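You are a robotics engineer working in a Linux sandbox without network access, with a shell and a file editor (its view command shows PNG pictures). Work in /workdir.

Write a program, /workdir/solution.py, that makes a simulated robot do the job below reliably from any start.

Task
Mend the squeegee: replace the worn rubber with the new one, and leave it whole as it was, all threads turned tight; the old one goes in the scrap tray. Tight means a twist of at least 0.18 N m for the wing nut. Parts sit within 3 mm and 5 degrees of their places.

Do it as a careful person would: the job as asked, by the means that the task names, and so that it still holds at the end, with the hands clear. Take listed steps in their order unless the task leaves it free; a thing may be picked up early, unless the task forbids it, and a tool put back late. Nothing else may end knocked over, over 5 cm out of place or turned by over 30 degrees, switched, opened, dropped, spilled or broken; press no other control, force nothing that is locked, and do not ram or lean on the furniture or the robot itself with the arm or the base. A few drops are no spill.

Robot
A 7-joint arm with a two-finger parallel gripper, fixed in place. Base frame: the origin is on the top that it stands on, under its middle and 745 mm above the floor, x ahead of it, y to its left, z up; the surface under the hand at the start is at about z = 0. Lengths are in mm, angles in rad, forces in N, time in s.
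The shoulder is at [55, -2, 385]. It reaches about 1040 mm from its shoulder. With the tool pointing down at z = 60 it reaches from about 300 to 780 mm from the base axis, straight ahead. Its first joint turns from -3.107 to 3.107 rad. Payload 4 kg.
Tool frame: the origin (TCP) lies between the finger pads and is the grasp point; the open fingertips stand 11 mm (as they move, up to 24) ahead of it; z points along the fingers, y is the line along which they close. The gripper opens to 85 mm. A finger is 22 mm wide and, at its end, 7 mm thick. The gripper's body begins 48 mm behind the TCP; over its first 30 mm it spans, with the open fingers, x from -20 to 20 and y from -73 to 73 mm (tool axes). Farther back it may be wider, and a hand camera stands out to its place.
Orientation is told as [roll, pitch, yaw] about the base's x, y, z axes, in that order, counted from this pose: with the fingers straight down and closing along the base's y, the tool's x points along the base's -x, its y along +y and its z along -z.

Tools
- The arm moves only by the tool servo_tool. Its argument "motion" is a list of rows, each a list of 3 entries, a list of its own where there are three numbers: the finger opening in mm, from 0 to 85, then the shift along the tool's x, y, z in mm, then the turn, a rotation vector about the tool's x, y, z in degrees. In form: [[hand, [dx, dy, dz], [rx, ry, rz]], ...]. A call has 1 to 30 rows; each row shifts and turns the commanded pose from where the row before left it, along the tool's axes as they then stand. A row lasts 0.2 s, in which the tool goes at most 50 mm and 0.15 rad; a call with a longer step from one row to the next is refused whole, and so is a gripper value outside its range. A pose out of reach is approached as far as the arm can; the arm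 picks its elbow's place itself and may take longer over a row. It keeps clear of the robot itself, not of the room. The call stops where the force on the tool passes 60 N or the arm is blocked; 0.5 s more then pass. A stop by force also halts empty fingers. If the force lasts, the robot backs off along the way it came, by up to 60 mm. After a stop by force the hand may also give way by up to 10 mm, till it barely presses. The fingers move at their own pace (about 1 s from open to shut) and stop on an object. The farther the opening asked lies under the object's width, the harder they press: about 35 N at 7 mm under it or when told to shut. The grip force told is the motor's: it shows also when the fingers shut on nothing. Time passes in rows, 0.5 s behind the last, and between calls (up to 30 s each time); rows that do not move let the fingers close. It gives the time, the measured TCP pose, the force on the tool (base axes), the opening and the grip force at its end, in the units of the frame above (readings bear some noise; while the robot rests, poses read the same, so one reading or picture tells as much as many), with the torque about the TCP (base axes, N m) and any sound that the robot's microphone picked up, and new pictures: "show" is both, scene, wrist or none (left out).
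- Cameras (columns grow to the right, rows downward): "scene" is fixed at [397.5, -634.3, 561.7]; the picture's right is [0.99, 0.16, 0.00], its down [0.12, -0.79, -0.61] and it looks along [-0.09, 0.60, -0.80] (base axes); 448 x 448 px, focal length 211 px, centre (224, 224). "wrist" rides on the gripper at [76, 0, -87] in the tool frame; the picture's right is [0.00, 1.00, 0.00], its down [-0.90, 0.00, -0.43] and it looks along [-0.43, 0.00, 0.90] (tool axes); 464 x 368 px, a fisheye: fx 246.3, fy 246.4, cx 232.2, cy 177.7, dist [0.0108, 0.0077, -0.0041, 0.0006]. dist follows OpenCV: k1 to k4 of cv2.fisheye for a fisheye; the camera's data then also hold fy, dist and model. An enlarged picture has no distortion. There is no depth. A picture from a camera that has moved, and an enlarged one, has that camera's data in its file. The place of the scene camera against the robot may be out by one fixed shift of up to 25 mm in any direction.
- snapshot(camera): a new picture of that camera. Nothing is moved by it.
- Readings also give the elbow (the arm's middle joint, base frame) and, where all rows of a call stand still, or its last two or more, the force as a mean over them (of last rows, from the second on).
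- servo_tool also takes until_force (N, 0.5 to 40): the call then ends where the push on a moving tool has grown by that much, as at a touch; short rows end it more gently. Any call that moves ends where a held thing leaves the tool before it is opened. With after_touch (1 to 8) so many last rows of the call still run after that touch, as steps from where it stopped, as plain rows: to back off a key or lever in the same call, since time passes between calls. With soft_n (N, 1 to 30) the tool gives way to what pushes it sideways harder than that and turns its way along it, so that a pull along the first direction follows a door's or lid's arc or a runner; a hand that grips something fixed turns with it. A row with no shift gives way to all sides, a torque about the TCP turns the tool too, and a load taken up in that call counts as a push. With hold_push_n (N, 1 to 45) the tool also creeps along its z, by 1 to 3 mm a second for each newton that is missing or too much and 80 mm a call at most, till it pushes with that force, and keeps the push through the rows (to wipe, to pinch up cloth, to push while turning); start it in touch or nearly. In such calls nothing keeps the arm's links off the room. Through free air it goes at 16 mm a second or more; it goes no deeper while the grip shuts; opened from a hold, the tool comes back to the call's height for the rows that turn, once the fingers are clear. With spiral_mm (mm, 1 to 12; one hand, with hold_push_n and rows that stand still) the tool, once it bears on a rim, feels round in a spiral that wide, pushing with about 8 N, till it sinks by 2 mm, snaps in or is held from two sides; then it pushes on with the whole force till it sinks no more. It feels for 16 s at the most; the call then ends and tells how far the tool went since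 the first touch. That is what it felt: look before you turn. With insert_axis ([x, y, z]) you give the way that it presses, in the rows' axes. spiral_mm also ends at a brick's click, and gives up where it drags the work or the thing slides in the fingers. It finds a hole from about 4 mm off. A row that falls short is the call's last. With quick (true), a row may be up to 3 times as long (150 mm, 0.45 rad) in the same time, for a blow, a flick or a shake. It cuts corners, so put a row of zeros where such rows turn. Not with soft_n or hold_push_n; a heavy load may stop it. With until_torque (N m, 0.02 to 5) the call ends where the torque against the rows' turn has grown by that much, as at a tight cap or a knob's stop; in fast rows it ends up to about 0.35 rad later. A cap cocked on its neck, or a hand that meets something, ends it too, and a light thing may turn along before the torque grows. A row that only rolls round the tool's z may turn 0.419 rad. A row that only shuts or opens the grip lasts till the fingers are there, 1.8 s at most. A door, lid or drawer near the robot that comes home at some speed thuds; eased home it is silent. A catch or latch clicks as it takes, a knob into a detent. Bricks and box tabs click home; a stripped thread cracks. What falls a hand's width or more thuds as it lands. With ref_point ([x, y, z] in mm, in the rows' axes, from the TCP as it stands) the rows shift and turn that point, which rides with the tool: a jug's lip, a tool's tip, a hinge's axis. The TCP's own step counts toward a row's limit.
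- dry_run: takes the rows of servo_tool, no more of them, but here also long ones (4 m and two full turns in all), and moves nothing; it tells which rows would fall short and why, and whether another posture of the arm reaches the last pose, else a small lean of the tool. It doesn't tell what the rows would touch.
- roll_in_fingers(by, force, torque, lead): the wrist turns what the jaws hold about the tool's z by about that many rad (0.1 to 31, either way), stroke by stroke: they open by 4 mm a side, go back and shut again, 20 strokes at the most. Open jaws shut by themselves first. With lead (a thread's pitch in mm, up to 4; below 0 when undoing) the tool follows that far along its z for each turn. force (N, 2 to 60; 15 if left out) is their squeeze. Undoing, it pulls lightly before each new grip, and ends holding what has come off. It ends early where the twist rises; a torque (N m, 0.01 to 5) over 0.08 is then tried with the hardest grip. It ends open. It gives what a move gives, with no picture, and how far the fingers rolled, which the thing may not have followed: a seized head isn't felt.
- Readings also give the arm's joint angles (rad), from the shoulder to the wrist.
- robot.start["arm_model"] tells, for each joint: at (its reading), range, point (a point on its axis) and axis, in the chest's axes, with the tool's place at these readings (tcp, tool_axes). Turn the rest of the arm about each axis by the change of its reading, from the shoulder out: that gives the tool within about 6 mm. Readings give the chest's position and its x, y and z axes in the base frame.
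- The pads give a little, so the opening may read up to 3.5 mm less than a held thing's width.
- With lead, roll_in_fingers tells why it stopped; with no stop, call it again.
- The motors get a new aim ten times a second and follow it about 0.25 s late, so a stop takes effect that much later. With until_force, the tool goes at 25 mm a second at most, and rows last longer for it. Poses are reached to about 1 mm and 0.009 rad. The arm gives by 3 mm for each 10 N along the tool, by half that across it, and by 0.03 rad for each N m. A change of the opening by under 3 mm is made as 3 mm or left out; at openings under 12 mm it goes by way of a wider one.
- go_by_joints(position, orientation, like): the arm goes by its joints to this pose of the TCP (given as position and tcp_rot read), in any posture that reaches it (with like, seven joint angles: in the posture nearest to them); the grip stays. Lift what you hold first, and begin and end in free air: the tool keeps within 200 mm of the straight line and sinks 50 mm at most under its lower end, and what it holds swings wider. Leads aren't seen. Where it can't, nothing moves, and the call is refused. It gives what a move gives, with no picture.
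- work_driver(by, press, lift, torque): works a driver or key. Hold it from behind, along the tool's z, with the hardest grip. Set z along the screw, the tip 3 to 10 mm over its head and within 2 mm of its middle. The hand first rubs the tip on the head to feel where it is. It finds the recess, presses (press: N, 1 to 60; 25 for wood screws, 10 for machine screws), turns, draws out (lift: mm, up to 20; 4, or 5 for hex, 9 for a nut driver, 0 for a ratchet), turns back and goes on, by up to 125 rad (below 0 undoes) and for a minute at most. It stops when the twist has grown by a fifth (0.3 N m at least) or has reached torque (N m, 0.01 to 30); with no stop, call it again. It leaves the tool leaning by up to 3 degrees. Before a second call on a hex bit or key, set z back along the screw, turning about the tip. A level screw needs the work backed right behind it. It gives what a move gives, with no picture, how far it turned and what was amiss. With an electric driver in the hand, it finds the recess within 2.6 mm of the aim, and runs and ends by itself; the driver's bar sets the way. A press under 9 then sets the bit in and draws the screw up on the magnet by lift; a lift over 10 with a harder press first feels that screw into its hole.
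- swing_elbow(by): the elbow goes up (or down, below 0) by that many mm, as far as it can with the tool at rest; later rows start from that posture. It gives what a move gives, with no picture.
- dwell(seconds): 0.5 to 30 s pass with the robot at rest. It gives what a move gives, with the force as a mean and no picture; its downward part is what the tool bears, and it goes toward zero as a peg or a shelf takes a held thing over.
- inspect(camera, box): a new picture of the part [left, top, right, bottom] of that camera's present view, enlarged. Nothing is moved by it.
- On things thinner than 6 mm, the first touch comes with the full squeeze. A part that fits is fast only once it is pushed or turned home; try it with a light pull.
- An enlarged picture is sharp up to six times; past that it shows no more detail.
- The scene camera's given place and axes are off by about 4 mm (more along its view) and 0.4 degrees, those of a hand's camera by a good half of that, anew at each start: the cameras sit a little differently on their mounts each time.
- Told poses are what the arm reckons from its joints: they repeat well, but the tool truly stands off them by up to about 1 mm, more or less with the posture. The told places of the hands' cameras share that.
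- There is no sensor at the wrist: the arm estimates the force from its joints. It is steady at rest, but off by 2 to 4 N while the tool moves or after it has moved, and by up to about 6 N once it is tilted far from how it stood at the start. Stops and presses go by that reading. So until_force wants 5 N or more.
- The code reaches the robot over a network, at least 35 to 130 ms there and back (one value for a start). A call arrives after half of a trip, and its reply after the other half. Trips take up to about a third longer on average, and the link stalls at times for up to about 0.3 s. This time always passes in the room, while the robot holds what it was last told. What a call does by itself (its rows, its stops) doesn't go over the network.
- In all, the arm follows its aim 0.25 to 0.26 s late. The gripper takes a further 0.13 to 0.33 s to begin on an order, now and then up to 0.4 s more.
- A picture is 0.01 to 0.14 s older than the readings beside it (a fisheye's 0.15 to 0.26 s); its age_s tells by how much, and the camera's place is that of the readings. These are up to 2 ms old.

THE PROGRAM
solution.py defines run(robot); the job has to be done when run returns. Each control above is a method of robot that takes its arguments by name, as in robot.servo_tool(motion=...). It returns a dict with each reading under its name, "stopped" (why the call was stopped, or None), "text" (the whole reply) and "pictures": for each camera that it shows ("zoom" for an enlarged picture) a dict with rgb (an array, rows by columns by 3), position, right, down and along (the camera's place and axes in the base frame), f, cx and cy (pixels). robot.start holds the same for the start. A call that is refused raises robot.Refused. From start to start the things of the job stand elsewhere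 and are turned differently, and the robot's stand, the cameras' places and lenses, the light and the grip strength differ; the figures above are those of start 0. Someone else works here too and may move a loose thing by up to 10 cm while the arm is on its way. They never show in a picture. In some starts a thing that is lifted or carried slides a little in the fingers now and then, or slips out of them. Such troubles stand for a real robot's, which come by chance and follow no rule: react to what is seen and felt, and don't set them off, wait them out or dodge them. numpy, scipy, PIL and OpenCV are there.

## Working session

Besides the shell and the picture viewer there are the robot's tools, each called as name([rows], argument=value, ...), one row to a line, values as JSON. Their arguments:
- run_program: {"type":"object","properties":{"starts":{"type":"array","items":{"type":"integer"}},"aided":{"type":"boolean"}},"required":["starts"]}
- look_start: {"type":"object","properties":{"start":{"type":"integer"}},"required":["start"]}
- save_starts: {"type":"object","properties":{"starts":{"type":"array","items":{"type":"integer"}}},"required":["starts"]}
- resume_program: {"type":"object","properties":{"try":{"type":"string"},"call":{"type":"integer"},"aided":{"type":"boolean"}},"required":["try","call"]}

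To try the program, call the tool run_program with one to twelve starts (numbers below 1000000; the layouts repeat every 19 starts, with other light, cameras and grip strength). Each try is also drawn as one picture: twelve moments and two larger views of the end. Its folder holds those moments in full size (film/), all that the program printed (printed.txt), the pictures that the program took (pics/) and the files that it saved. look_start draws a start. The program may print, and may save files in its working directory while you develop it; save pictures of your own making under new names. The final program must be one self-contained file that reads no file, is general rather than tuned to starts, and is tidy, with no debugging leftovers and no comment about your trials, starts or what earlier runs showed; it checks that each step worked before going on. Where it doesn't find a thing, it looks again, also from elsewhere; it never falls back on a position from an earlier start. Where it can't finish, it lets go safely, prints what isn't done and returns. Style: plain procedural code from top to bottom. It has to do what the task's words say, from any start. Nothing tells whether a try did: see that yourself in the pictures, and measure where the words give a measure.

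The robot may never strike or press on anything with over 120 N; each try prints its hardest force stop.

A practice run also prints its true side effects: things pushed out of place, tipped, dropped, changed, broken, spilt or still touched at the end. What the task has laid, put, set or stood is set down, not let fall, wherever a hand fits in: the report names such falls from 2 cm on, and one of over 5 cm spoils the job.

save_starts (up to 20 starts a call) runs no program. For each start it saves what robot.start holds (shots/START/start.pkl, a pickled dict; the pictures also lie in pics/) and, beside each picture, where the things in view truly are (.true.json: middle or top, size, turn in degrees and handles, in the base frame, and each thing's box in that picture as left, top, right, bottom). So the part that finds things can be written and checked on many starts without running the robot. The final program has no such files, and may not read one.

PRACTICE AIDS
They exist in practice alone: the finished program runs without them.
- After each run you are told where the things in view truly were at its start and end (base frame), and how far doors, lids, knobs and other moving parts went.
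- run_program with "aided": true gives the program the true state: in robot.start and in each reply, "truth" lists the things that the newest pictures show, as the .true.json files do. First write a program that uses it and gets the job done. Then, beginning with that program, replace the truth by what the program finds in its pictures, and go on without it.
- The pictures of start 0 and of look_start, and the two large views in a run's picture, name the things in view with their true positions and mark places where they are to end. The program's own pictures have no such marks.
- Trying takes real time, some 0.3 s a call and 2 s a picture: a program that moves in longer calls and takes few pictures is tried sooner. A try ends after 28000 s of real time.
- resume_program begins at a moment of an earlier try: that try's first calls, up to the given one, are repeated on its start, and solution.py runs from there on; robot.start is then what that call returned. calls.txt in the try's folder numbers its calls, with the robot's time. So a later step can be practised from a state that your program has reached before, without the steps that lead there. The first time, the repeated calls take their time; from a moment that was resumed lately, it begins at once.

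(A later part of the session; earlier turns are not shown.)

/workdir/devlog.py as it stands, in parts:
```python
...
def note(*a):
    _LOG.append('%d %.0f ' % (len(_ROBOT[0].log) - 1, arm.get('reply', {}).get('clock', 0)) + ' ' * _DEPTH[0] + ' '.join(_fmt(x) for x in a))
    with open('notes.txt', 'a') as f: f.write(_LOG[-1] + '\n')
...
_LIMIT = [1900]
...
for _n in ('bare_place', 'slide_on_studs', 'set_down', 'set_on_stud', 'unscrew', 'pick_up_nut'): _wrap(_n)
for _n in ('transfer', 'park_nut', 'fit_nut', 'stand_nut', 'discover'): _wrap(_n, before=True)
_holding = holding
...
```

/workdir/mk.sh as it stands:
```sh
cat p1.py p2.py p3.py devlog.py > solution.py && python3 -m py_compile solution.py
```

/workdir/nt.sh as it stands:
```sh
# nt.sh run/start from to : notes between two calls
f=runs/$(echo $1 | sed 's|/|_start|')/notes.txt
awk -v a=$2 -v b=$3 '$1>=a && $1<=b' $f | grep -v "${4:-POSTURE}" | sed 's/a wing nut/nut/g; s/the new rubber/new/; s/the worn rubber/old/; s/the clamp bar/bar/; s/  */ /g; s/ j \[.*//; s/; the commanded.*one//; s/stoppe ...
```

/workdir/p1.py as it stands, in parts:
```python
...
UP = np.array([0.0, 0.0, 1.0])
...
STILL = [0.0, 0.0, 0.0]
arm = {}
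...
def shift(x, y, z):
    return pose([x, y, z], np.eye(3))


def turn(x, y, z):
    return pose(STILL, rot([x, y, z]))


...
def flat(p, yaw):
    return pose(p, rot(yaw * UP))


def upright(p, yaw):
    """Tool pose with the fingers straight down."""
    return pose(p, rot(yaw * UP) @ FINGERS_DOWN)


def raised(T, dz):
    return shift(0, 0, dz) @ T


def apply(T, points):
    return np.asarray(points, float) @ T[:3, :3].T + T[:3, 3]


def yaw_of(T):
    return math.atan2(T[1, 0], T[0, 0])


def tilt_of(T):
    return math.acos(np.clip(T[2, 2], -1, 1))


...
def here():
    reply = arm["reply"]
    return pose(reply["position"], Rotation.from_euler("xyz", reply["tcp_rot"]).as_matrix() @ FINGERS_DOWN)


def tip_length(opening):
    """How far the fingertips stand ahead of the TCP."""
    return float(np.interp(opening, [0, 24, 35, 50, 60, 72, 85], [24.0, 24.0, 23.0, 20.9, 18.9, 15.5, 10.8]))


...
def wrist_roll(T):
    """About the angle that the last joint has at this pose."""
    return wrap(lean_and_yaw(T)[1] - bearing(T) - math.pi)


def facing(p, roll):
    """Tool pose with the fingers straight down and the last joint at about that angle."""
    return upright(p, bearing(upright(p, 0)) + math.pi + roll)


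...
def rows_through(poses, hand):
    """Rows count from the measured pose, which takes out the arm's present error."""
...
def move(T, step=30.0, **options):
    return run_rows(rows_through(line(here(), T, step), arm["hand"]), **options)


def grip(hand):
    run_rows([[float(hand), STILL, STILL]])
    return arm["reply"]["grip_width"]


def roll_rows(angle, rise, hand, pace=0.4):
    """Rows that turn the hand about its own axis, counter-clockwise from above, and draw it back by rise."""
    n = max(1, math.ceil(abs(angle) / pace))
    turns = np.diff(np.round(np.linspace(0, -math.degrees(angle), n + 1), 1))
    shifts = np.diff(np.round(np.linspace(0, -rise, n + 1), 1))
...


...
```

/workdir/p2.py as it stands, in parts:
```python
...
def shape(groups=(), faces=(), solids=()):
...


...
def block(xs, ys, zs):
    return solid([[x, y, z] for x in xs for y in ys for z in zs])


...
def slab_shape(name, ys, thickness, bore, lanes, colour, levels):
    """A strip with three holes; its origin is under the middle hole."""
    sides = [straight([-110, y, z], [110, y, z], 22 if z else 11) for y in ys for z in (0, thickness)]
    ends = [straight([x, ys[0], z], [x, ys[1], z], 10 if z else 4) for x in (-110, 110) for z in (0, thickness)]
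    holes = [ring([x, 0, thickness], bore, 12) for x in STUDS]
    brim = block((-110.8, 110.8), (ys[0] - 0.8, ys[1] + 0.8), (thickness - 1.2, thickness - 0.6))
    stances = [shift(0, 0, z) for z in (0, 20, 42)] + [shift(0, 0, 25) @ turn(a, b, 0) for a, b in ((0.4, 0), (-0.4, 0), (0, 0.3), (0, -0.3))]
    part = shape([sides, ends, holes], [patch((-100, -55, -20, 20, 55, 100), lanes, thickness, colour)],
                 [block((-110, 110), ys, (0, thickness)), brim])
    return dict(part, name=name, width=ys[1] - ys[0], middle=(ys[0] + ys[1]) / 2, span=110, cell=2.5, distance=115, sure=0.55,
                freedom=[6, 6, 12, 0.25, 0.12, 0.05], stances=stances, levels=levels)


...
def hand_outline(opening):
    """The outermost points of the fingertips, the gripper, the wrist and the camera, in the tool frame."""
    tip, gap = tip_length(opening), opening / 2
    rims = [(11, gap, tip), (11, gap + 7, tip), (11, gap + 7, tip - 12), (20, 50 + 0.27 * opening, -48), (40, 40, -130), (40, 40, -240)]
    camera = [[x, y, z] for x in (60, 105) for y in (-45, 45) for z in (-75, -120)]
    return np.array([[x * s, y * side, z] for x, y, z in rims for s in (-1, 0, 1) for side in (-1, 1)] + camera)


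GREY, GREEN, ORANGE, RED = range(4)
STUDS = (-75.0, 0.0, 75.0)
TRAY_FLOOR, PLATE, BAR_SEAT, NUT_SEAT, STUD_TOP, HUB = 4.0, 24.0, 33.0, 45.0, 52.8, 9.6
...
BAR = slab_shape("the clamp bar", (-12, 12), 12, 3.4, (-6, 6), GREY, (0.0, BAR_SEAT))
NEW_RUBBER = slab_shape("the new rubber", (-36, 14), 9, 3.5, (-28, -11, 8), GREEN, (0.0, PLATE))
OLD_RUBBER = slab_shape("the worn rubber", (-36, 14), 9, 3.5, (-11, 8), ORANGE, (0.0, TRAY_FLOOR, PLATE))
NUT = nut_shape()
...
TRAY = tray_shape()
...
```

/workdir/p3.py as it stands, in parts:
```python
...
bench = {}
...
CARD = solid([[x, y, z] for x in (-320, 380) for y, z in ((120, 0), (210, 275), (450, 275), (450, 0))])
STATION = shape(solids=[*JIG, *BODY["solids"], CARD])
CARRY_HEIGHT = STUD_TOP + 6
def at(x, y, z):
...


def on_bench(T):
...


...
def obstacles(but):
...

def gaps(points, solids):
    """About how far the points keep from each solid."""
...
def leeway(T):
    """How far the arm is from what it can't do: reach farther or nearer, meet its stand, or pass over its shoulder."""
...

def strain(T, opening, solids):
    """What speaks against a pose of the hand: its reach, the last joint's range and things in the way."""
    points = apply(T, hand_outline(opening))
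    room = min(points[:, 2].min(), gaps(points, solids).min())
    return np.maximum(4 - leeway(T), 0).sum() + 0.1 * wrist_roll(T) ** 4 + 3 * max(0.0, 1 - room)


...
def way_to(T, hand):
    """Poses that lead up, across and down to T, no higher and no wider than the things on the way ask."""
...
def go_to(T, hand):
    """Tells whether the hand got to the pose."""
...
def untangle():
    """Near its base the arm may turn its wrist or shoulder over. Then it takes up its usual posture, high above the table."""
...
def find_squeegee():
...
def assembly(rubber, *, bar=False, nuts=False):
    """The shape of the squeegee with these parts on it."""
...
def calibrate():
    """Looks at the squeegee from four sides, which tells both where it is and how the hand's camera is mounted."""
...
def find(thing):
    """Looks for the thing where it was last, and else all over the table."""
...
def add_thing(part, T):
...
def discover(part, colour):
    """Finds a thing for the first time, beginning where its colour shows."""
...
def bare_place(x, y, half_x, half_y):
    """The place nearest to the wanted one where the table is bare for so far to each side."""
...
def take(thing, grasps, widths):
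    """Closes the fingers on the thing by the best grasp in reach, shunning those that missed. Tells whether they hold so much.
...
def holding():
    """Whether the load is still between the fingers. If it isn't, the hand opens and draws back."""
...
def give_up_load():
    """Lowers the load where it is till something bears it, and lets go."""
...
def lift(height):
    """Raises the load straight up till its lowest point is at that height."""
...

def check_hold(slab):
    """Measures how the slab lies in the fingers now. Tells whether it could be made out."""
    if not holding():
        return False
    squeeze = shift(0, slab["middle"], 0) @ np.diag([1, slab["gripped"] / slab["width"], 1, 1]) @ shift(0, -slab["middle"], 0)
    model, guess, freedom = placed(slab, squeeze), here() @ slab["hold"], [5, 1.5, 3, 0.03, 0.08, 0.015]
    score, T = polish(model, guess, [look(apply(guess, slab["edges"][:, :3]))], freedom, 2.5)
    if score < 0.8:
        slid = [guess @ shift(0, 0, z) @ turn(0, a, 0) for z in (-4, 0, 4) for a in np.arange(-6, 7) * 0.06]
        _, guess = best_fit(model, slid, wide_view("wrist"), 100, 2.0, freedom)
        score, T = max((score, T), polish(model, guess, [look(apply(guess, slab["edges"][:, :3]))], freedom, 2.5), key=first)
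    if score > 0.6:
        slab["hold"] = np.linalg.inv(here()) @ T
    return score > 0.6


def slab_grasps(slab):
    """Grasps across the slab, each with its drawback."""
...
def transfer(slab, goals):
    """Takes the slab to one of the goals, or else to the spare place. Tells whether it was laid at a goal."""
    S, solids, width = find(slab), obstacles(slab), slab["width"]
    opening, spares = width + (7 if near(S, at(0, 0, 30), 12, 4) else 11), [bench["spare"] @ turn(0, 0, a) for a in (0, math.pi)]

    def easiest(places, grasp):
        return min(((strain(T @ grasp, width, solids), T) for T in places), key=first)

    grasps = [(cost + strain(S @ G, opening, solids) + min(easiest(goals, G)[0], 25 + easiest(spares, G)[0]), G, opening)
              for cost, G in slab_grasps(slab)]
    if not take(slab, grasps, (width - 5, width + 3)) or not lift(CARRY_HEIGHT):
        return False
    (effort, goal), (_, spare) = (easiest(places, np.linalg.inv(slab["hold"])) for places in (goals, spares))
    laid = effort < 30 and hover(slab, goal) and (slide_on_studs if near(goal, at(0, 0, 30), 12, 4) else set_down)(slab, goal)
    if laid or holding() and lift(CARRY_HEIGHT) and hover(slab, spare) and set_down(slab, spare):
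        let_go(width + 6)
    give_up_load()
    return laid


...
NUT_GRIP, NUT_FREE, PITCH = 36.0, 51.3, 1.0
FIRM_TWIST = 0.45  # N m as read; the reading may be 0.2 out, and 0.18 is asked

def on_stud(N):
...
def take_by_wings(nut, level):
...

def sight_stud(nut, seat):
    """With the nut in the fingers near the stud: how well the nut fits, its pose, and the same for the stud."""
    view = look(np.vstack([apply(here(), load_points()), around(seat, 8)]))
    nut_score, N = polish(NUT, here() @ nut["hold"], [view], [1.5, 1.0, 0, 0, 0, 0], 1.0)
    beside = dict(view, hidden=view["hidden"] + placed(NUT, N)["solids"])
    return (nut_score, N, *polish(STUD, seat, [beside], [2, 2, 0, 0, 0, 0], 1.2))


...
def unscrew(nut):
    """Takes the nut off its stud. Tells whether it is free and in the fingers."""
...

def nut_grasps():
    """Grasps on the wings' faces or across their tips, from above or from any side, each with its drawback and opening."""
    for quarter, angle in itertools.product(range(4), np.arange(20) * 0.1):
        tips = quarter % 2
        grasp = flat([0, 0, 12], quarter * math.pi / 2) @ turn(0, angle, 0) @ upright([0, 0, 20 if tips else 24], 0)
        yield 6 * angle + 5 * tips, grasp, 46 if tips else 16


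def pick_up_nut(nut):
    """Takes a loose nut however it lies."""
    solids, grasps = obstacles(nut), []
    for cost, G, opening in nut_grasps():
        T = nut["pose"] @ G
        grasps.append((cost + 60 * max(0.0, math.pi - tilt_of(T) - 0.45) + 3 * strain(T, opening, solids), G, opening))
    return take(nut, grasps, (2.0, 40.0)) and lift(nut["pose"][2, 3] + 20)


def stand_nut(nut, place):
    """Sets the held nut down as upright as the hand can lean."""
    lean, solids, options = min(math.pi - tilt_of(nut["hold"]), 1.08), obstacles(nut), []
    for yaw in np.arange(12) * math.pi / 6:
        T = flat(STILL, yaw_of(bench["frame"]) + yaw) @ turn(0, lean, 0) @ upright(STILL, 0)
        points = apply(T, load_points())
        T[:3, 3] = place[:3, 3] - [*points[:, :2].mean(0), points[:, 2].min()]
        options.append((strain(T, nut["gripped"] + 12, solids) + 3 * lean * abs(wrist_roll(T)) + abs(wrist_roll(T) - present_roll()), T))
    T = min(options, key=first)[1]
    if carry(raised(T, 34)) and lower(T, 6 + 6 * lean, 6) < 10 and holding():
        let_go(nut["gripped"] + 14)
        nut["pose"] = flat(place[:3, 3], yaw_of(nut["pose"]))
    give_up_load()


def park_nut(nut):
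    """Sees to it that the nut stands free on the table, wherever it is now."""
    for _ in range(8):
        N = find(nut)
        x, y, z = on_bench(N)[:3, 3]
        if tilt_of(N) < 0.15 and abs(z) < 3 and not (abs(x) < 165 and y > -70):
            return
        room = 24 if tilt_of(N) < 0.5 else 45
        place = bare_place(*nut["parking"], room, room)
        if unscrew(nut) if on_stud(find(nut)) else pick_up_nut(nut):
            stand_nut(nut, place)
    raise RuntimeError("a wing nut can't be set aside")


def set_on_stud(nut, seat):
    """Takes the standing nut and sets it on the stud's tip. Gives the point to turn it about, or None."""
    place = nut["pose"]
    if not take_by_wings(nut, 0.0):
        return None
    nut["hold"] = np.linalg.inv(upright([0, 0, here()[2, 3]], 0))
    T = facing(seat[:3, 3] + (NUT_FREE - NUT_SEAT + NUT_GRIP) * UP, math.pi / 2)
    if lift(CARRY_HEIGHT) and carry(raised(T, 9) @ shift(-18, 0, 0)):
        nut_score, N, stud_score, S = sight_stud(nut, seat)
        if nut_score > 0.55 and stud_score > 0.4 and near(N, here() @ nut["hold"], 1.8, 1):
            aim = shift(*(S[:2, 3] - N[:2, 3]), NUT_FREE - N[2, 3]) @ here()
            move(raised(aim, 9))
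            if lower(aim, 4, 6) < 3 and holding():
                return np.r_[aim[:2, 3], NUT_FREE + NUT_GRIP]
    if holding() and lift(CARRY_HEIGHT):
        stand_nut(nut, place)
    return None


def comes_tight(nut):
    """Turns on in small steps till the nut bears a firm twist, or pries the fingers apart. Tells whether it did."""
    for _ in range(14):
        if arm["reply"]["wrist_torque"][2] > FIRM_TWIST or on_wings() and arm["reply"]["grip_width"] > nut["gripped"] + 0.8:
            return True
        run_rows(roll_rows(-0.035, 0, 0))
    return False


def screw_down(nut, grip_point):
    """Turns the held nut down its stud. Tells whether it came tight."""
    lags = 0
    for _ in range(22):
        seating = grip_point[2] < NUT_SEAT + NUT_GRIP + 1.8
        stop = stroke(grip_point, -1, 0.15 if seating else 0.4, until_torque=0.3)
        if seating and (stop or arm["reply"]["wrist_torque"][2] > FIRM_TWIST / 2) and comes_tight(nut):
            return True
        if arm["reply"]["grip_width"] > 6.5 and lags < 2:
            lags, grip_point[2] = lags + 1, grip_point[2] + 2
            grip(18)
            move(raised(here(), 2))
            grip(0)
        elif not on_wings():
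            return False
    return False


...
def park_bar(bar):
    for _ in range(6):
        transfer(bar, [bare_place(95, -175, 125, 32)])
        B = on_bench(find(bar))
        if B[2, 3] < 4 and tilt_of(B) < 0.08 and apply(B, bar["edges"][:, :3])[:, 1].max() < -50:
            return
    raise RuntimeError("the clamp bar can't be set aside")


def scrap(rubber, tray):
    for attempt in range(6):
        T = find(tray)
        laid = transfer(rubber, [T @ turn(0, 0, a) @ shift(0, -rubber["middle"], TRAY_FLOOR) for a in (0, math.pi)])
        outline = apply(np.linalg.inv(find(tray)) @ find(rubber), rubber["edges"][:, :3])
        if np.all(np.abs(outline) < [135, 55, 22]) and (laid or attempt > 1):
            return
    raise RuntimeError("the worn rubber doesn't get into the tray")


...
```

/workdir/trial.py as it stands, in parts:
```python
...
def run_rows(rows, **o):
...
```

```bash
cd /workdir && sh nt.sh 012/21 140 215 | cut -c1-170; echo; sh nt.sh 012/27 196 250| cut -c1-170; echo; sh nt.sh 012/20 506 540| cut -c1-170;  echo; sh nt.sh 012/33 436 520| cut -c1-170; cat show.py
```

```text
143 252 take nut = True ([-0.33, -0.52, 35.7] lean 0.0 roll -1.54 p [301.2, 213.0, 80.8] F [-1.2, -0.6, 1.0] Tz 0.0 w 3.6
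144 253 pick_up_nut nut = True
144 253 > stand_nut nut <45.0 -105.0 0.0 y-0.0 t0.0>
145 253 STOP row 7: the held thing left the tool () p [379.9, 134.9, 101.2] F [-1.2, 0.4, -1.0] Tz 0.18 w 0.0
145 255 go_to <45.5 -105.0 69.7 y-60.0 t179.7> = False p [379.9, 134.9, 101.2] F [-1.2, 0.4, -1.0] Tz 0.18 w 0.0
147 257 LOST nut <19.5 -79.5 0.0 y123.8 t0.0>
147 257 stand_nut = None
153 262 study nut = (0.24 <19.1 -56.4 0.0 y-12.2 t0.0>) err [9.0, -14.8, 3.2] yaw 45 tilt 98
153 262 SEARCH nut <19.5 -79.5 0.0 y123.8 t0.0>
156 269 candidate <8.4 -44.3 7.1 y-173.9 t97.5>
168 283 study nut = (0.85 <1.7 -46.4 5.9 y123.3 t97.7>) err [-0.5, 0.0, -1.3] yaw 0 tilt 98
171 290 bare_place 43.75 = <45.0 -108.0 0.0 y-0.0 t0.0>
177 299 study nut = (0.85 <2.0 -46.9 7.6 y123.0 t97.7>) err [-0.3, -0.5, 0.4] yaw -0 tilt 98
180 305 go_to <6.7 -31.6 61.0 y32.9 t169.2> = False p [368.0, 178.4, 56.3] F [-3.0, -2.4, 10.6] Tz 0.24 w 48.8
180 305 take nut = False ([-0.33, -0.52, 35.7] lean 0.0 roll -0.13 p [368.0, 178.4, 56.3] F [-3.0, -2.4, 10.6] Tz 0.24 w 48.8
180 305 pick_up_nut nut = False
187 313 study nut = (0.84 <1.9 -46.9 7.3 y123.4 t97.7>) err [-0.3, -0.5, 0.1] yaw 0 tilt 98
190 320 bare_place 43.75 = <45.0 -108.0 0.0 y-0.0 t0.0>
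196 329 study nut = (0.84 <2.1 -47.1 7.6 y123.2 t97.8>) err [-0.1, -0.7, 0.4] yaw 0 tilt 98
198 329 STOP row 15: the force on the tool passed its limit at 60 N (the readings are from after the stop) () p [367.0, 183.0, 75.0] F [0.1, -1.8, 1.0] Tz 0.07 w 46.4
198 334 go_to <7.0 -31.9 61.0 y33.1 t169.3> = False p [367.0, 183.0, 75.0] F [0.1, -1.8, 1.0] Tz 0.07 w 46.4
198 334 take nut = False ([-0.33, -0.52, 35.7] lean 0.0 roll -0.11 p [367.0, 183.0, 75.0] F [0.1, -1.8, 1.0] Tz 0.07 w 46.4
198 334 pick_up_nut nut = False
204 340 study nut = (0.86 <1.9 -47.0 7.7 y123.0 t97.8>) err [-0.4, -0.6, 0.5] yaw -0 tilt 98
207 348 bare_place 43.75 = <45.0 -108.0 0.0 y-0.0 t0.0>
213 356 study nut = (0.86 <1.8 -46.8 7.1 y123.2 t97.8>) err [-0.4, -0.3, -0.1] yaw 0 tilt 98
215 356 STOP row 18: the force on the tool passed its limit at 60 N (the readings are from after the stop) () p [380.1, 192.3, 81.3] F [0.3, -2.5, -1.0] Tz -0.06 w 46.4
215 362 go_to <21.1 -23.3 58.0 y30.0 t159.7> = False p [380.1, 192.3, 81.3] F [0.3, -2.5, -1.0] Tz -0.06 w 46.4
215 362 take nut = False ([-0.33, -0.52, 35.7] lean 0.0 roll -0.09 p [380.1, 192.3, 81.3] F [0.3, -2.5, -1.0] Tz -0.06 w 46.4
215 362 pick_up_nut nut = False

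196 426 LOST nut <62.5 -59.6 0.0 y119.2 t0.0>
196 426 stand_nut = None
202 431 study nut = (0.21 <53.8 -43.0 0.0 y-1.9 t0.0>) err [-15.6, 8.3, 0.2] yaw -2 tilt 0
202 431 SEARCH nut <62.5 -59.6 0.0 y119.2 t0.0>
205 435 candidate <38.8 -33.8 0.5 y179.9 t2.0>
211 442 study nut = (0.57 <38.6 -34.2 -0.0 y179.5 t0.0>) err [-0.4, -0.5, 0.2] yaw -1 tilt 0
214 449 bare_place 100.0 = <99.0 -105.0 0.0 y0.0 t0.0>
220 456 study nut = (0.57 <38.7 -34.2 0.0 y-0.4 t0.0>) err [-0.6, -0.6, 0.2] yaw -0 tilt 0
223 463 go_to <38.9 -12.4 63.6 y-90.4 t157.1> = False p [450.2, 246.7, 68.9] F [-2.0, -1.9, 23.8] Tz 0.18 w 42.8
223 463 take nut = False ([-0.0, 0.0, 37.4] lean 0.0 roll 1.25 p [450.2, 246.7, 68.9] F [-2.0, -1.9, 23.8] Tz 0.18 w 42.8
223 463 pick_up_nut nut = False
230 471 study nut = (0.57 <38.8 -34.1 0.0 y-0.9 t0.0>) err [-0.6, -0.7, 0.2] yaw -1 tilt 0
233 477 bare_place 100.0 = <99.0 -105.0 0.0 y0.0 t0.0>
239 484 study nut = (0.54 <38.7 -34.0 0.0 y-0.3 t0.0>) err [-0.6, -0.7, 0.2] yaw -0 tilt 0
242 489 STOP row 1: the force on the tool passed its limit at 60 N (the readings are from after the stop) () p [450.6, 264.2, 55.2] F [2.2, -0.2, 0.9] Tz -0.08 w 46.0
243 490 STOP row 4: touch () p [450.5, 263.9, 55.1] F [1.0, -0.6, 1.3] Tz -0.09 w 46.0
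246 494 take nut = False ([-0.59, 4.37, 56.2] lean 0.1 roll 1.03 p [451.2, 261.3, 101.2] F [1.2, 0.0, -0.6] Tz 0.11 w 46.0
246 494 pick_up_nut nut = False

506 907 FORCED DROP bar <19.1 -35.2 60.4 y0.3 t0.3>
507 909 go_to <0.1 -0.8 84.0 y0.4 t179.8> = False p [478.4, 177.9, 85.4] F [-0.3, 1.8, -1.2] Tz 0.38 w 0.0
509 912 LOST bar <19.1 -35.3 33.0 y0.3 t0.0>
509 912 transfer = False
521 923 study bar = (0.87 <29.0 -47.5 -0.0 y-178.5 t0.0>) err [-0.7, -0.5, 0.0] yaw -0 tilt 0
521 923 > transfer bar (<0.0 0.0 33.0 y0.0 t0.0>)
527 929 study bar = (0.88 <28.9 -47.5 -0.0 y1.5 t0.0>) err [-0.7, -0.5, 0.0] yaw -0 tilt 0
531 933 STOP row 1: touch () p [489.4, 169.4, 50.2] F [-0.2, -0.2, 2.2] Tz -0.03 w 36.4
534 937 take bar = False ([1.4, 1.39, 51.4] lean 0.0 roll -0.34 p [488.9, 168.6, 95.7] F [0.0, 1.7, -1.9] Tz -0.17 w 35.2
534 937 transfer = False
540 942 study bar = (0.87 <28.7 -47.4 -0.0 y-178.4 t0.0>) err [-0.9, -0.5, 0.0] yaw -0 tilt 0
540 942 > transfer bar (<0.0 0.0 33.0 y0.0 t0.0>)

436 784 LOST bar <27.9 -51.0 -0.0 y1.0 t0.0>
436 784 transfer = False
442 789 study bar = (0.91 <33.1 -62.9 -0.0 y-173.6 t0.0>) err [0.3, -1.3, 0.0] yaw -0 tilt 0
442 789 > transfer bar (<0.0 0.0 33.0 y-0.0 t0.0>)
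448 794 study bar = (0.93 <33.1 -63.0 -0.0 y-173.6 t0.0>) err [0.3, -1.3, 0.0] yaw -0 tilt 0
452 798 STOP row 3: touch () p [445.5, -300.7, 46.4] F [-0.6, -1.1, 2.5] Tz 0.13 w 35.6
455 802 take bar = False ([0.4, -0.32, 47.5] lean 0.0 roll 0.78 p [445.5, -300.2, 92.8] F [-1.2, 0.5, -0.4] Tz -0.03 w 35.6
455 802 transfer = False
461 807 study bar = (0.92 <33.3 -62.9 -0.0 y6.4 t0.0>) err [0.5, -1.2, 0.0] yaw -0 tilt 0
461 807 > transfer bar (<0.0 0.0 33.0 y-0.0 t0.0>)
467 812 study bar = (0.92 <33.1 -62.8 -0.0 y6.4 t0.0>) err [0.3, -1.1, 0.0] yaw -0 tilt 0
471 815 STOP row 4: touch () p [482.1, -297.0, 48.3] F [-1.4, -2.6, 4.5] Tz 0.14 w 34.8
474 819 take bar = False ([37.28, -1.0, 48.5] lean 0.16 roll 0.66 p [486.4, -294.7, 93.3] F [0.1, -2.5, -0.6] Tz -0.02 w 34.8
474 819 transfer = False
480 824 study bar = (0.9 <32.9 -62.9 -0.0 y6.4 t0.0>) err [0.1, -1.2, 0.0] yaw -0 tilt 0
480 824 > transfer bar (<0.0 0.0 33.0 y-0.0 t0.0>)
486 829 study bar = (0.92 <33.1 -63.1 -0.0 y6.4 t0.0>) err [0.3, -1.4, 0.0] yaw -0 tilt 0
491 837 take bar = True ([-33.98, 0.03, 27.9] lean 0.16 roll 0.91 p [411.4, -303.4, 28.0] F [-2.3, -0.5, 5.9] Tz 0.05 w 24.1
495 842 check_hold bar = True (0.98 [0.87, -0.58, -0.15, 0.13, 0.14, 0.31] err [1.0, -0.5, 0.1] yaw 0 tilt 0)
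498 843 STOP row 26: touch () p [378.1, -236.0, 61.0] F [-1.2, -0.6, 3.0] Tz -0.04 w 24.1
498 850 lower <-34.4 0.7 61.0 y-0.2 t170.5> = 0.04 p [378.1, -236.0, 61.0] F [-1.2, -0.6, 3.0] Tz -0.04 w 24.1
498 850 slide_on_studs bar = True
500 852 transfer = True
506 857 study bar = (0.78 <0.1 -0.8 33.0 y179.7 t0.0>) err [0.9, -1.2, 0.0] yaw -0 tilt 0
506 857 > fit_nut nut -75.0
506 857 > park_nut nut
512 863 study nut = (0.79 <45.9 -104.9 -0.0 y29.5 t0.0>) err [1.3, -1.1, 0.2] yaw -0 tilt 0
512 863 park_nut = None
517 870 take nut = True ([0.04, 0.22, 36.1] lean 0.01 roll 1.23 p [458.1, -340.9, 36.1] F [-0.1, -1.6, 2.6] Tz 0.1 w 3.6
"""show.py cols scale run:call[,call..] ...  -- the pictures of these calls with the fits made on them"""
exec(open('/workdir/dev.py').read())
ims=[]
for arg in sys.argv[3:]:
    run,calls=arg.split(':'); run=run.replace('/','_start'); setup(run); Fs=fits(run); L=load(run)
    for c in calls.split(','):
        k=int(c)
        while not L[k][2].get('pictures'): k-=1
        mine=[f for f in Fs if k in f['calls']]; v=view_at(run,k); best={}
        for f in mine:
            key=f['part'] if isinstance(f['part'],str) else len(f['part']['edges'])
            if key not in best or (len(f['calls']),f['q'])>(len(best[key]['calls']),best[key]['q']): best[key]=f
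            eyes['wrist']['error']=f['error']
        a=overlay(v,[(PARTS[f['part']] if isinstance(f['part'],str) else f['part'],f['T']) for f in best.values()],1,text=' '.join('%.2f'%f['q'] for f in best.values()))
        b=np.zeros((464,464,3),np.uint8); b[:a.shape[0],:a.shape[1]]=a[:464,:464]; ims.append(b)
mont(ims,'/workdir/tmp/a.png',int(sys.argv[1]),float(sys.argv[2]))
```

```bash
cd /workdir && python3 show.py 3 1 012/21:170,177 012/27:213,220 012/28:363 012/31:254
```

```text
(no output)
```

View /workdir/tmp/a.png

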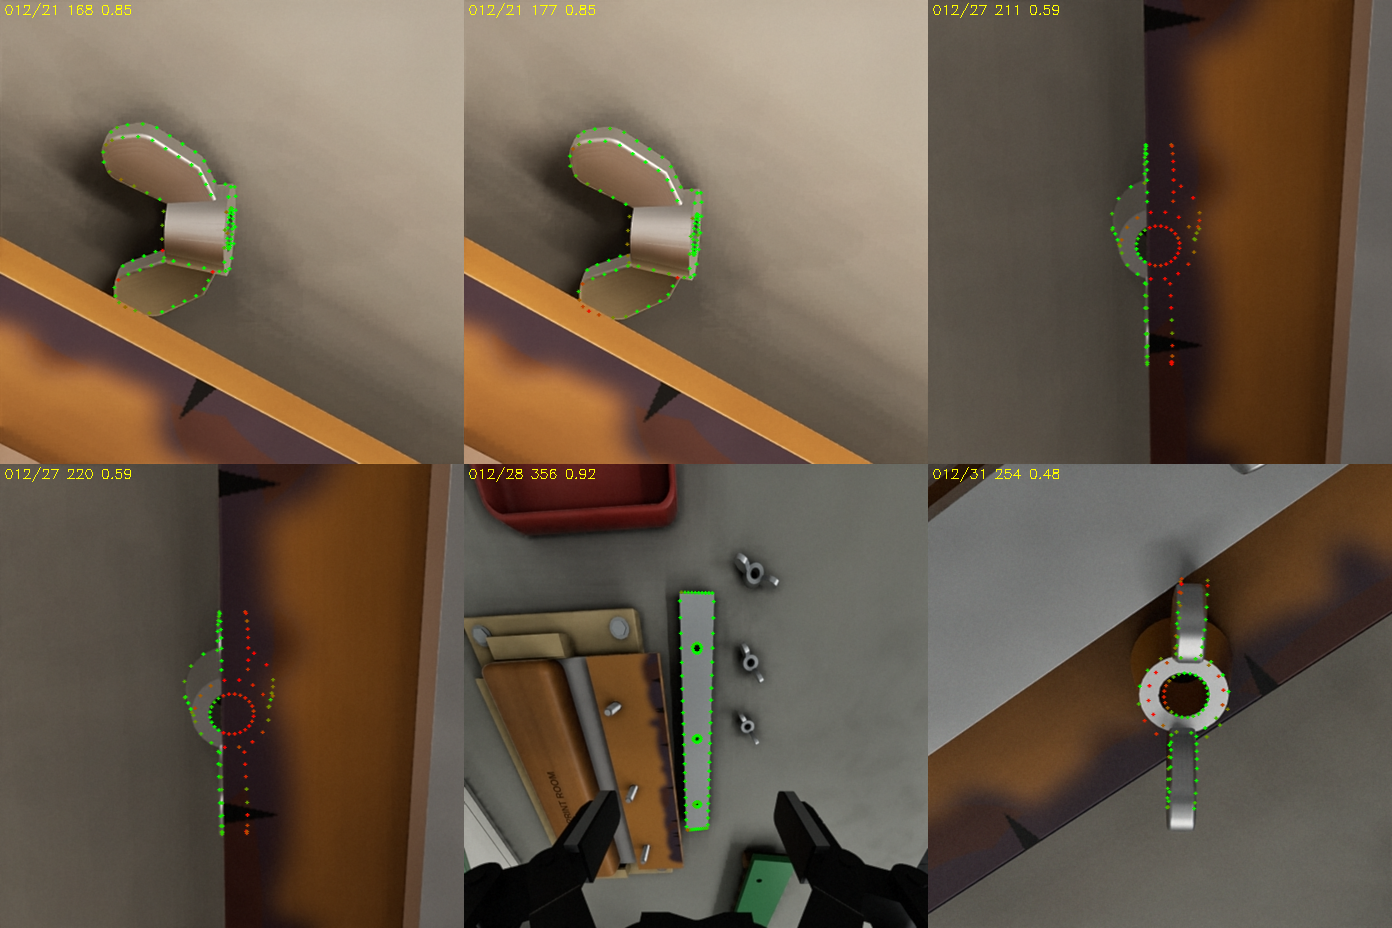

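```bash
cd /workdir && python3 - <<'E'
def sub(f,a,b,n=1):
    s=open(f).read(); assert s.count(a)>=1,(f,a); assert n!=1 or s.count(a)==1,(f,a,s.count(a)); open(f,'w').write(s.replace(a,b))
sub('p2.py','''    rims = [(11, gap, tip), (11, gap + 7, tip), (11, gap + 7, tip - 12), (20, 50 + 0.27 * opening, -48), (40, 40, -130), (40, 40, -240)]
''','''    fingers = [(max(11, back / 2.5), gap + np.interp(back, [8, 16, 40], [7, 12, 18]), tip - back) for back in range(0, 41, 8)]
    rims = [(11, gap, tip), *fingers, (20, 50 + 0.27 * opening, -48), (40, 40, -130), (40, 40, -240)]
''')
sub('p2.py','''    stances = [shift(0, 0, z) for z in (0, 20, 42)] + [shift(0, 0, 25) @ turn(a, b, 0) for a, b in ((0.4, 0), (-0.4, 0), (0, 0.3), (0, -0.3))]
''','''    stances = [shift(0, 0, z) for z in (0, 20, 42)] + [shift(0, 0, 25) @ turn(a, b, 0) for a, b in ((0.4, 0), (-0.4, 0), (0, 0.3), (0, -0.3))]
    stances += [shift(0, 0, -ys[0]) @ turn(math.pi / 2, 0, 0)] if thickness > ys[1] - ys[0] - 15 else []
''')
sub('p3.py','''def strain(T, opening, solids):
    """What speaks against a pose of the hand: its reach, the last joint's range and things in the way."""
    points = apply(T, hand_outline(opening))
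    room = min(points[:, 2].min(), gaps(points, solids).min())
    return np.maximum(4 - leeway(T), 0).sum() + 0.1 * wrist_roll(T) ** 4 + 3 * max(0.0, 1 - room)
''','''def clearance(T, opening, solids):
    points = apply(T, hand_outline(opening))
    return min(points[:, 2].min(), gaps(points, solids).min())


def strain(T, opening, solids):
    """What speaks against a pose of the hand: its reach, the last joint's range and things in the way."""
    return np.maximum(4 - leeway(T), 0).sum() + 0.1 * wrist_roll(T) ** 4 + 3 * max(0.0, 1 - clearance(T, opening, solids))
''')
sub('p3.py','''STATION = shape(''','''UNDER_LIP = block((-115, 115), (-56, 0), (-5, 22))
STATION = shape(''')
sub('p3.py','''def check_hold(slab):''','''def outline(thing):
    """Points of the thing, in the bench's frame."""
    return apply(on_bench(thing["pose"]), thing["edges"][:, :3])


def wedged(thing):
    """Whether the thing lies so near under the squeegee's lip that no finger fits behind it."""
    return gaps(outline(thing), [UNDER_LIP])[0] < 0 and outline(thing)[:, 2].min() < 4


def rake(thing):
    """Presses the shut fingertips on the thing and draws it away from the squeegee."""
    points, solids = outline(thing), obstacles(thing)
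    (x, y, _), top = points.mean(0), min(points[:, 2].max(), 40)
    above = at(x, min(y, -49.5), top + 4 + tip_length(0))[:3, 3]
    T = min((upright(above, yaw_of(bench["frame"]) + side) for side in (-math.pi / 2, math.pi / 2)), key=lambda T: strain(T, 0, solids))
    untangle()
    if go_to(raised(T, 35), 0):
        move(T, 12)
        move(raised(T, -top - 4), 1.5, until_force=7)
        move(shift(*(-30 * bench["frame"][:3, 1])) @ here(), 3, hold_push_n=8)
        move(raised(here(), 35), 8)
        thing["pose"] = shift(*(-25 * bench["frame"][:3, 1])) @ thing["pose"]


def check_hold(slab):''')
sub('p3.py','''    S, solids, width = find(slab), obstacles(slab), slab["width"]
''','''    S, solids, width = find(slab), obstacles(slab), slab["width"]
    if wedged(slab) or tilt_of(S) > 1.0:
        rake(slab)
        return False
''')
s=open('p3.py').read()
a=s.index('def nut_grasps'); b=s.index('def stand_nut')
s=s[:a]+'''def nut_grasps():
    """Grasps on the wings' faces or across their tips, from above or from any side, each with its drawback and opening."""
    for quarter, angle, aside, height in itertools.product(range(4), np.arange(20) * 0.1, (0, -4, 4, -8, 8), (12, 14.5)):
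        tips = quarter % 2
        grasp = flat([0, 0, height], quarter * math.pi / 2) @ turn(0, angle, 0) @ upright([aside, 0, 20 if tips else 24], 0)
        yield 6 * angle + 5 * tips + abs(aside) + height, grasp, 43 if tips else 14


def pick_up_nut(nut):
    """Takes a loose nut however it lies, and draws it out from under the squeegee's lip."""
    solids, grasps, way_out = obstacles(nut), [], shift(*(UP - 20 * bench["frame"][:3, 1])) if wedged(nut) else np.eye(4)
    for cost, G, opening in nut_grasps():
        T = nut["pose"] @ G
        lean = math.pi - tilt_of(T)
        if lean < 0.9 and clearance(T, opening, solids) > -1:
            grasps.append((cost + 60 * max(0.0, lean - 0.45) + 3 * strain(T, opening, solids), G, opening))
    if not grasps or not take(nut, grasps, (2.0, 40.0)):
        return False
    move(way_out @ here(), 4)
    return holding() and lift(nut["pose"][2, 3] + 20)


'''+s[b:]
a=s.index('def park_nut'); b=s.index('def set_on_stud')
s=s[:a]+'''def park_nut(nut):
    """Sees to it that the nut stands free on the table, wherever it is now."""
    for attempt in range(10):
        N = find(nut)
        x, y, z = on_bench(N)[:3, 3]
        if tilt_of(N) < 0.15 and abs(z) < 3 and not (abs(x) < 165 and y > -70):
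            return
        if wedged(nut) and attempt % 2 == 0:
            rake(nut)
            continue
        room = 24 if tilt_of(N) < 0.5 else 45
        place = bare_place(*nut["parking"], room, room)
        if unscrew(nut) if on_stud(find(nut)) else pick_up_nut(nut):
            stand_nut(nut, place)
    raise RuntimeError("a wing nut can't be set aside")


'''+s[b:]
a=s.index('def comes_tight'); b=s.index('def screw_down')
s=s[:a]+'''def comes_tight(nut):
    """Turns on in small steps till the twist is firm or pries the fingers apart. Tells whether the nut is tight.

    The twist that the nut truly bears is by how much the reading falls when the fingers open."""
    for _ in range(12):
        if felt_twist() > 1.4 * FIRM_TWIST or arm["reply"]["grip_width"] > nut["gripped"] + 0.8:
            break
        run_rows(roll_rows(-0.04, 0, 0))
    loaded = felt_twist()
    grip(16)
    if loaded - felt_twist() > FIRM_TWIST:
        return True
    grip(0)
    return False


'''+s[b:]
s=s.replace('arm["reply"]["wrist_torque"][2] > FIRM_TWIST / 2) and','felt_twist() > FIRM_TWIST) and')
s=s.replace('FIRM_TWIST = 0.45  # N m as read; the reading may be 0.2 out, and 0.18 is asked','FIRM_TWIST = 0.33  # N m: the 0.18 asked for, and room for the noise of the reading')
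s=s.replace('''def sight_stud(''','''def felt_twist():
    return arm["reply"]["wrist_torque"][2]


def sight_stud(''')
s=s.replace('''        B = on_bench(find(bar))
        if B[2, 3] < 4 and tilt_of(B) < 0.08 and apply(B, bar["edges"][:, :3])[:, 1].max() < -50:''','''        B = find(bar)
        if B[2, 3] < 4 and tilt_of(B) < 0.08 and outline(bar)[:, 1].max() < -56:''')
s=s.replace('''        outline = apply(np.linalg.inv(find(tray)) @ find(rubber), rubber["edges"][:, :3])
        if np.all(np.abs(outline) < [135, 55, 22])''','''        points = apply(np.linalg.inv(find(tray)) @ find(rubber), rubber["edges"][:, :3])
        if np.all(np.abs(points) < [135, 55, 22])''')
s=s.replace('in range(6):','in range(8):')
open('p3.py','w').write(s)
sub('devlog.py',"'stand_nut', 'discover')","'stand_nut', 'discover', 'rake')")
E
sh mk.sh; sh nt.sh 012/19 354 450 | cut -c1-180; sh nt.sh 012/37 410 450 | cut -c1-180
```

```text
354 680 LOST old <1.0 0.5 33.0 y0.2 t0.0>
354 680 transfer = False
360 687 study the scrap tray = (0.75 <321.0 1.1 -0.0 y0.0 t0.0>) err [1.6, 1.3, -0.5] yaw -0 tilt 0
366 694 study old = (0.72 <0.8 -0.2 24.0 y0.1 t0.0>) err [0.5, 0.3, -0.5] yaw 0 tilt 0
372 702 study the scrap tray = (0.79 <321.1 2.1 -0.0 y-179.5 t0.0>) err [1.7, 2.3, -0.5] yaw 0 tilt 0
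372 702 > transfer old (<321.2 -8.9 4.0 y-179.5 t0.0> <321.0 13.1 4.0 y0.5 t0.0>)
378 710 study old = (0.73 <1.0 -0.3 24.0 y0.2 t0.0>) err [0.7, 0.2, -0.5] yaw 0 tilt 0
383 718 take old = True ([1.03, -12.1, 22.5] lean 0.0 roll 0.68 p [362.5, -246.7, 46.9] F [-1.1, -1.1, 0.0] Tz 0.02 w 47.6
384 718 STOP row 5: the held thing left the tool () p [362.2, -246.9, 81.1] F [-0.1, -0.3, -1.3] Tz 0.06 w 31.6
386 723 LOST old <0.5 -0.2 33.0 y0.1 t0.0>
386 723 transfer = False
392 730 study the scrap tray = (0.78 <321.1 1.2 -0.0 y0.0 t0.0>) err [1.7, 1.4, -0.5] yaw -0 tilt 0
398 737 study old = (0.71 <0.7 -0.9 24.0 y0.0 t0.0>) err [0.3, 0.6, -0.5] yaw 0 tilt 0
404 745 study the scrap tray = (0.78 <320.9 1.3 -0.0 y0.0 t0.0>) err [1.5, 1.5, -0.5] yaw -0 tilt 0
404 745 > transfer old (<320.9 12.3 4.0 y0.0 t0.0> <320.9 -9.7 4.0 y-180.0 t0.0>)
410 752 study old = (0.71 <0.8 -0.9 24.0 y0.0 t0.0>) err [0.5, 0.6, -0.5] yaw -0 tilt 0
415 760 take old = True ([0.62, -10.51, 22.3] lean 0.0 roll 0.68 p [362.2, -246.2, 46.7] F [-1.0, -0.6, -0.4] Tz 0.12 w 47.6
416 760 STOP row 5: the held thing left the tool () p [361.6, -246.8, 75.6] F [-0.2, -0.9, -0.7] Tz 0.03 w 31.6
418 765 LOST old <0.4 -1.9 33.0 y0.0 t0.0>
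418 765 transfer = False
424 772 study the scrap tray = (0.76 <322.5 1.0 0.0 y-0.0 t0.0>) err [3.2, 1.2, -0.5] yaw -0 tilt 0
430 779 study old = (0.71 <0.6 0.0 24.0 y0.1 t0.0>) err [1.2, 0.5, -0.5] yaw 0 tilt 0
436 787 study the scrap tray = (0.8 <321.1 1.1 -0.0 y180.0 t0.0>) err [1.7, 1.3, -0.5] yaw -0 tilt 0
436 787 > transfer old (<321.1 -9.9 4.0 y180.0 t0.0> <321.1 12.1 4.0 y-0.0 t0.0>)
442 794 study old = (0.72 <0.5 -0.0 24.0 y0.1 t0.0>) err [1.1, 0.4, -0.5] yaw 0 tilt 0
447 802 take old = True ([-0.52, -11.24, 22.5] lean 0.0 roll 0.68 p [361.5, -245.4, 46.9] F [0.3, -0.8, -1.6] Tz 0.16 w 47.6
412 777 study new = (0.93 <-424.6 -104.6 2.5 y-177.9 t3.9>) err [-0.5, -0.3, 0.7] yaw 0 tilt 3
416 781 STOP row 7: touch () p [225.3, -246.8, 32.8] F [0.1, 0.7, 1.1] Tz -0.29 w 61.0
419 786 take new = False ([-0.51, -10.84, 30.55] lean 0.0 roll -1.34 p [225.4, -247.2, 78.5] F [-0.8, -1.3, -0.1] Tz -0.15 w 61.0
419 786 transfer = False
425 790 study new = (0.95 <-424.3 -105.0 2.5 y-178.0 t4.0>) err [-0.0, -0.4, 0.8] yaw 0 tilt 3
431 803 measure_squeegee model = None (0.73 [455.67, 122.79] 45.4)
431 803 > transfer new (<0.0 0.0 24.0 y0.0 t0.0>)
437 812 study new = (0.91 <-424.6 -104.3 2.8 y-178.1 t3.4>) err [-0.1, -0.6, 1.0] yaw 0 tilt 3
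442 820 take new = True ([33.81, -11.48, 24.09] lean 0.16 roll -1.11 p [201.3, -270.9, 27.5] F [-0.3, 0.6, 1.1] Tz -0.15 w 48.1
443 822 lifted way 15.0 28 <33.8 -11.5 82.9 y0.1 t171.1>
446 830 check_hold new = True (0.93 [-0.72, -0.84, -0.66, 2.52, 0.13, -0.05] err [0.2, -0.3, 0.5] yaw 0 tilt 0)
449 832 STOP row 29: touch () p [486.7, 140.6, 50.5] F [-0.5, -0.9, 0.5] Tz -0.1 w 48.1
449 839 lower <34.2 -9.5 49.3 y-0.3 t170.8> = 1.22 p [486.7, 140.6, 50.5] F [-0.5, -0.9, 0.5] Tz -0.1 w 48.1
449 839 slide_on_studs new = True
```

```bash
cd /workdir && python3 - <<'E'
s=open('p2.py').read()
s=s.replace('''    stances += [shift(0, 0, -ys[0]) @ turn(math.pi / 2, 0, 0)] if thickness > ys[1] - ys[0] - 15 else []
''','''    if ys[1] - ys[0] < 3 * thickness:
        stances.append(shift(0, 0, -ys[0]) @ turn(math.pi / 2, 0, 0))
''')
open('p2.py','w').write(s)
E
cat > old/trial_hard.py <<'E'
import random as _random
_rng = _random.Random(_START)
_LIMIT[0] = 1750
def _drop(t, T):
    """carry on to T and let go on the way"""
    rows = rows_through(way_to(T, 0), 0); w = float(t['gripped'] + 8)
    run_rows(rows[:-1] + [[w, rows[-1][1], rows[-1][2]], [w, STILL, STILL]])
    note('FORCED DROP', t, here() @ t['hold']); grip(0); holding()
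def _guard(f, *a):
    t0 = arm['reply']['clock']
    try:
        f(*a); note('TRY ok', round(arm['reply']['clock'] - t0)); return True
    except RuntimeError as e:
        if 'dev limit' in str(e): raise
        note('TRY FAILED', str(e)); give_up_load(); return False
def mend(left):
    find_squeegee(); calibrate()
    old, bar = add_thing(OLD_RUBBER, at(0, 0, PLATE)), add_thing(BAR, at(0, 0, BAR_SEAT))
    nuts = [add_thing(dict(NUT, parking=(100 + 0.75 * x, -105)), at(x, 0, NUT_SEAT)) for x in STUDS]
    tray, new = discover(TRAY, RED), discover(NEW_RUBBER, GREEN)
    if _START < 200:
        for nut in nuts:
            park_nut(nut)
            while True:
                if take_by_wings(nut, 0.0) and lift(CARRY_HEIGHT + _rng.choice((0, 6))):
                    y = _rng.uniform(-52, -22) if _rng.random() < 0.75 else _rng.uniform(-25, 8)
                    p = at(_rng.uniform(-55, 60), y, 0)[:3, 3]; p[2] = here()[2, 3]
                    _drop(nut, facing(p, _rng.uniform(-1.5, 1.5)))
                if not _guard(park_nut, nut): break
    else:
        for nut in nuts: park_nut(nut)
        bench['spare'] = bare_place(-90, -170, 125, 50)
        def drop_slab(s, x, y, a):
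            S, solids, width = find(s), obstacles(s), s['width']
            g = [(c + strain(S @ G, width + 7, solids), G, width + 7) for c, G in slab_grasps(s)]
            if take(s, g, (width - 5, width + 3)) and lift(CARRY_HEIGHT):
                T = min((at(x, y, CARRY_HEIGHT) @ turn(0, 0, a + k) @ np.linalg.inv(s['hold']) for k in ((0, math.pi) if s is bar else (0,))), key=lambda T: strain(T, width, solids))
                _drop(s, T)
        for k in range(4):
            f = _rng.uniform(0.05, 0.33); drop_slab(bar, 95 * f, -175 * f, _rng.uniform(-0.05, 0.05))
            if not _guard(park_bar, bar): return
        for k in range(2):
            drop_slab(old, _rng.uniform(20, 280), _rng.uniform(0, 12), _rng.uniform(-0.3, 0.3))
            if not _guard(scrap, old, tray): return
        for k in range(4):
            f = _rng.uniform(0.05, 0.5); drop_slab(new, -200 * f, _rng.uniform(-130, 30) * f, _rng.uniform(-1, 1) * f)
            if not _guard(fit_slab, new, PLATE, assembly(None)): return
E
cp old/trial_hard.py trial.py; sh mk.sh
```

```text
(no output)
```

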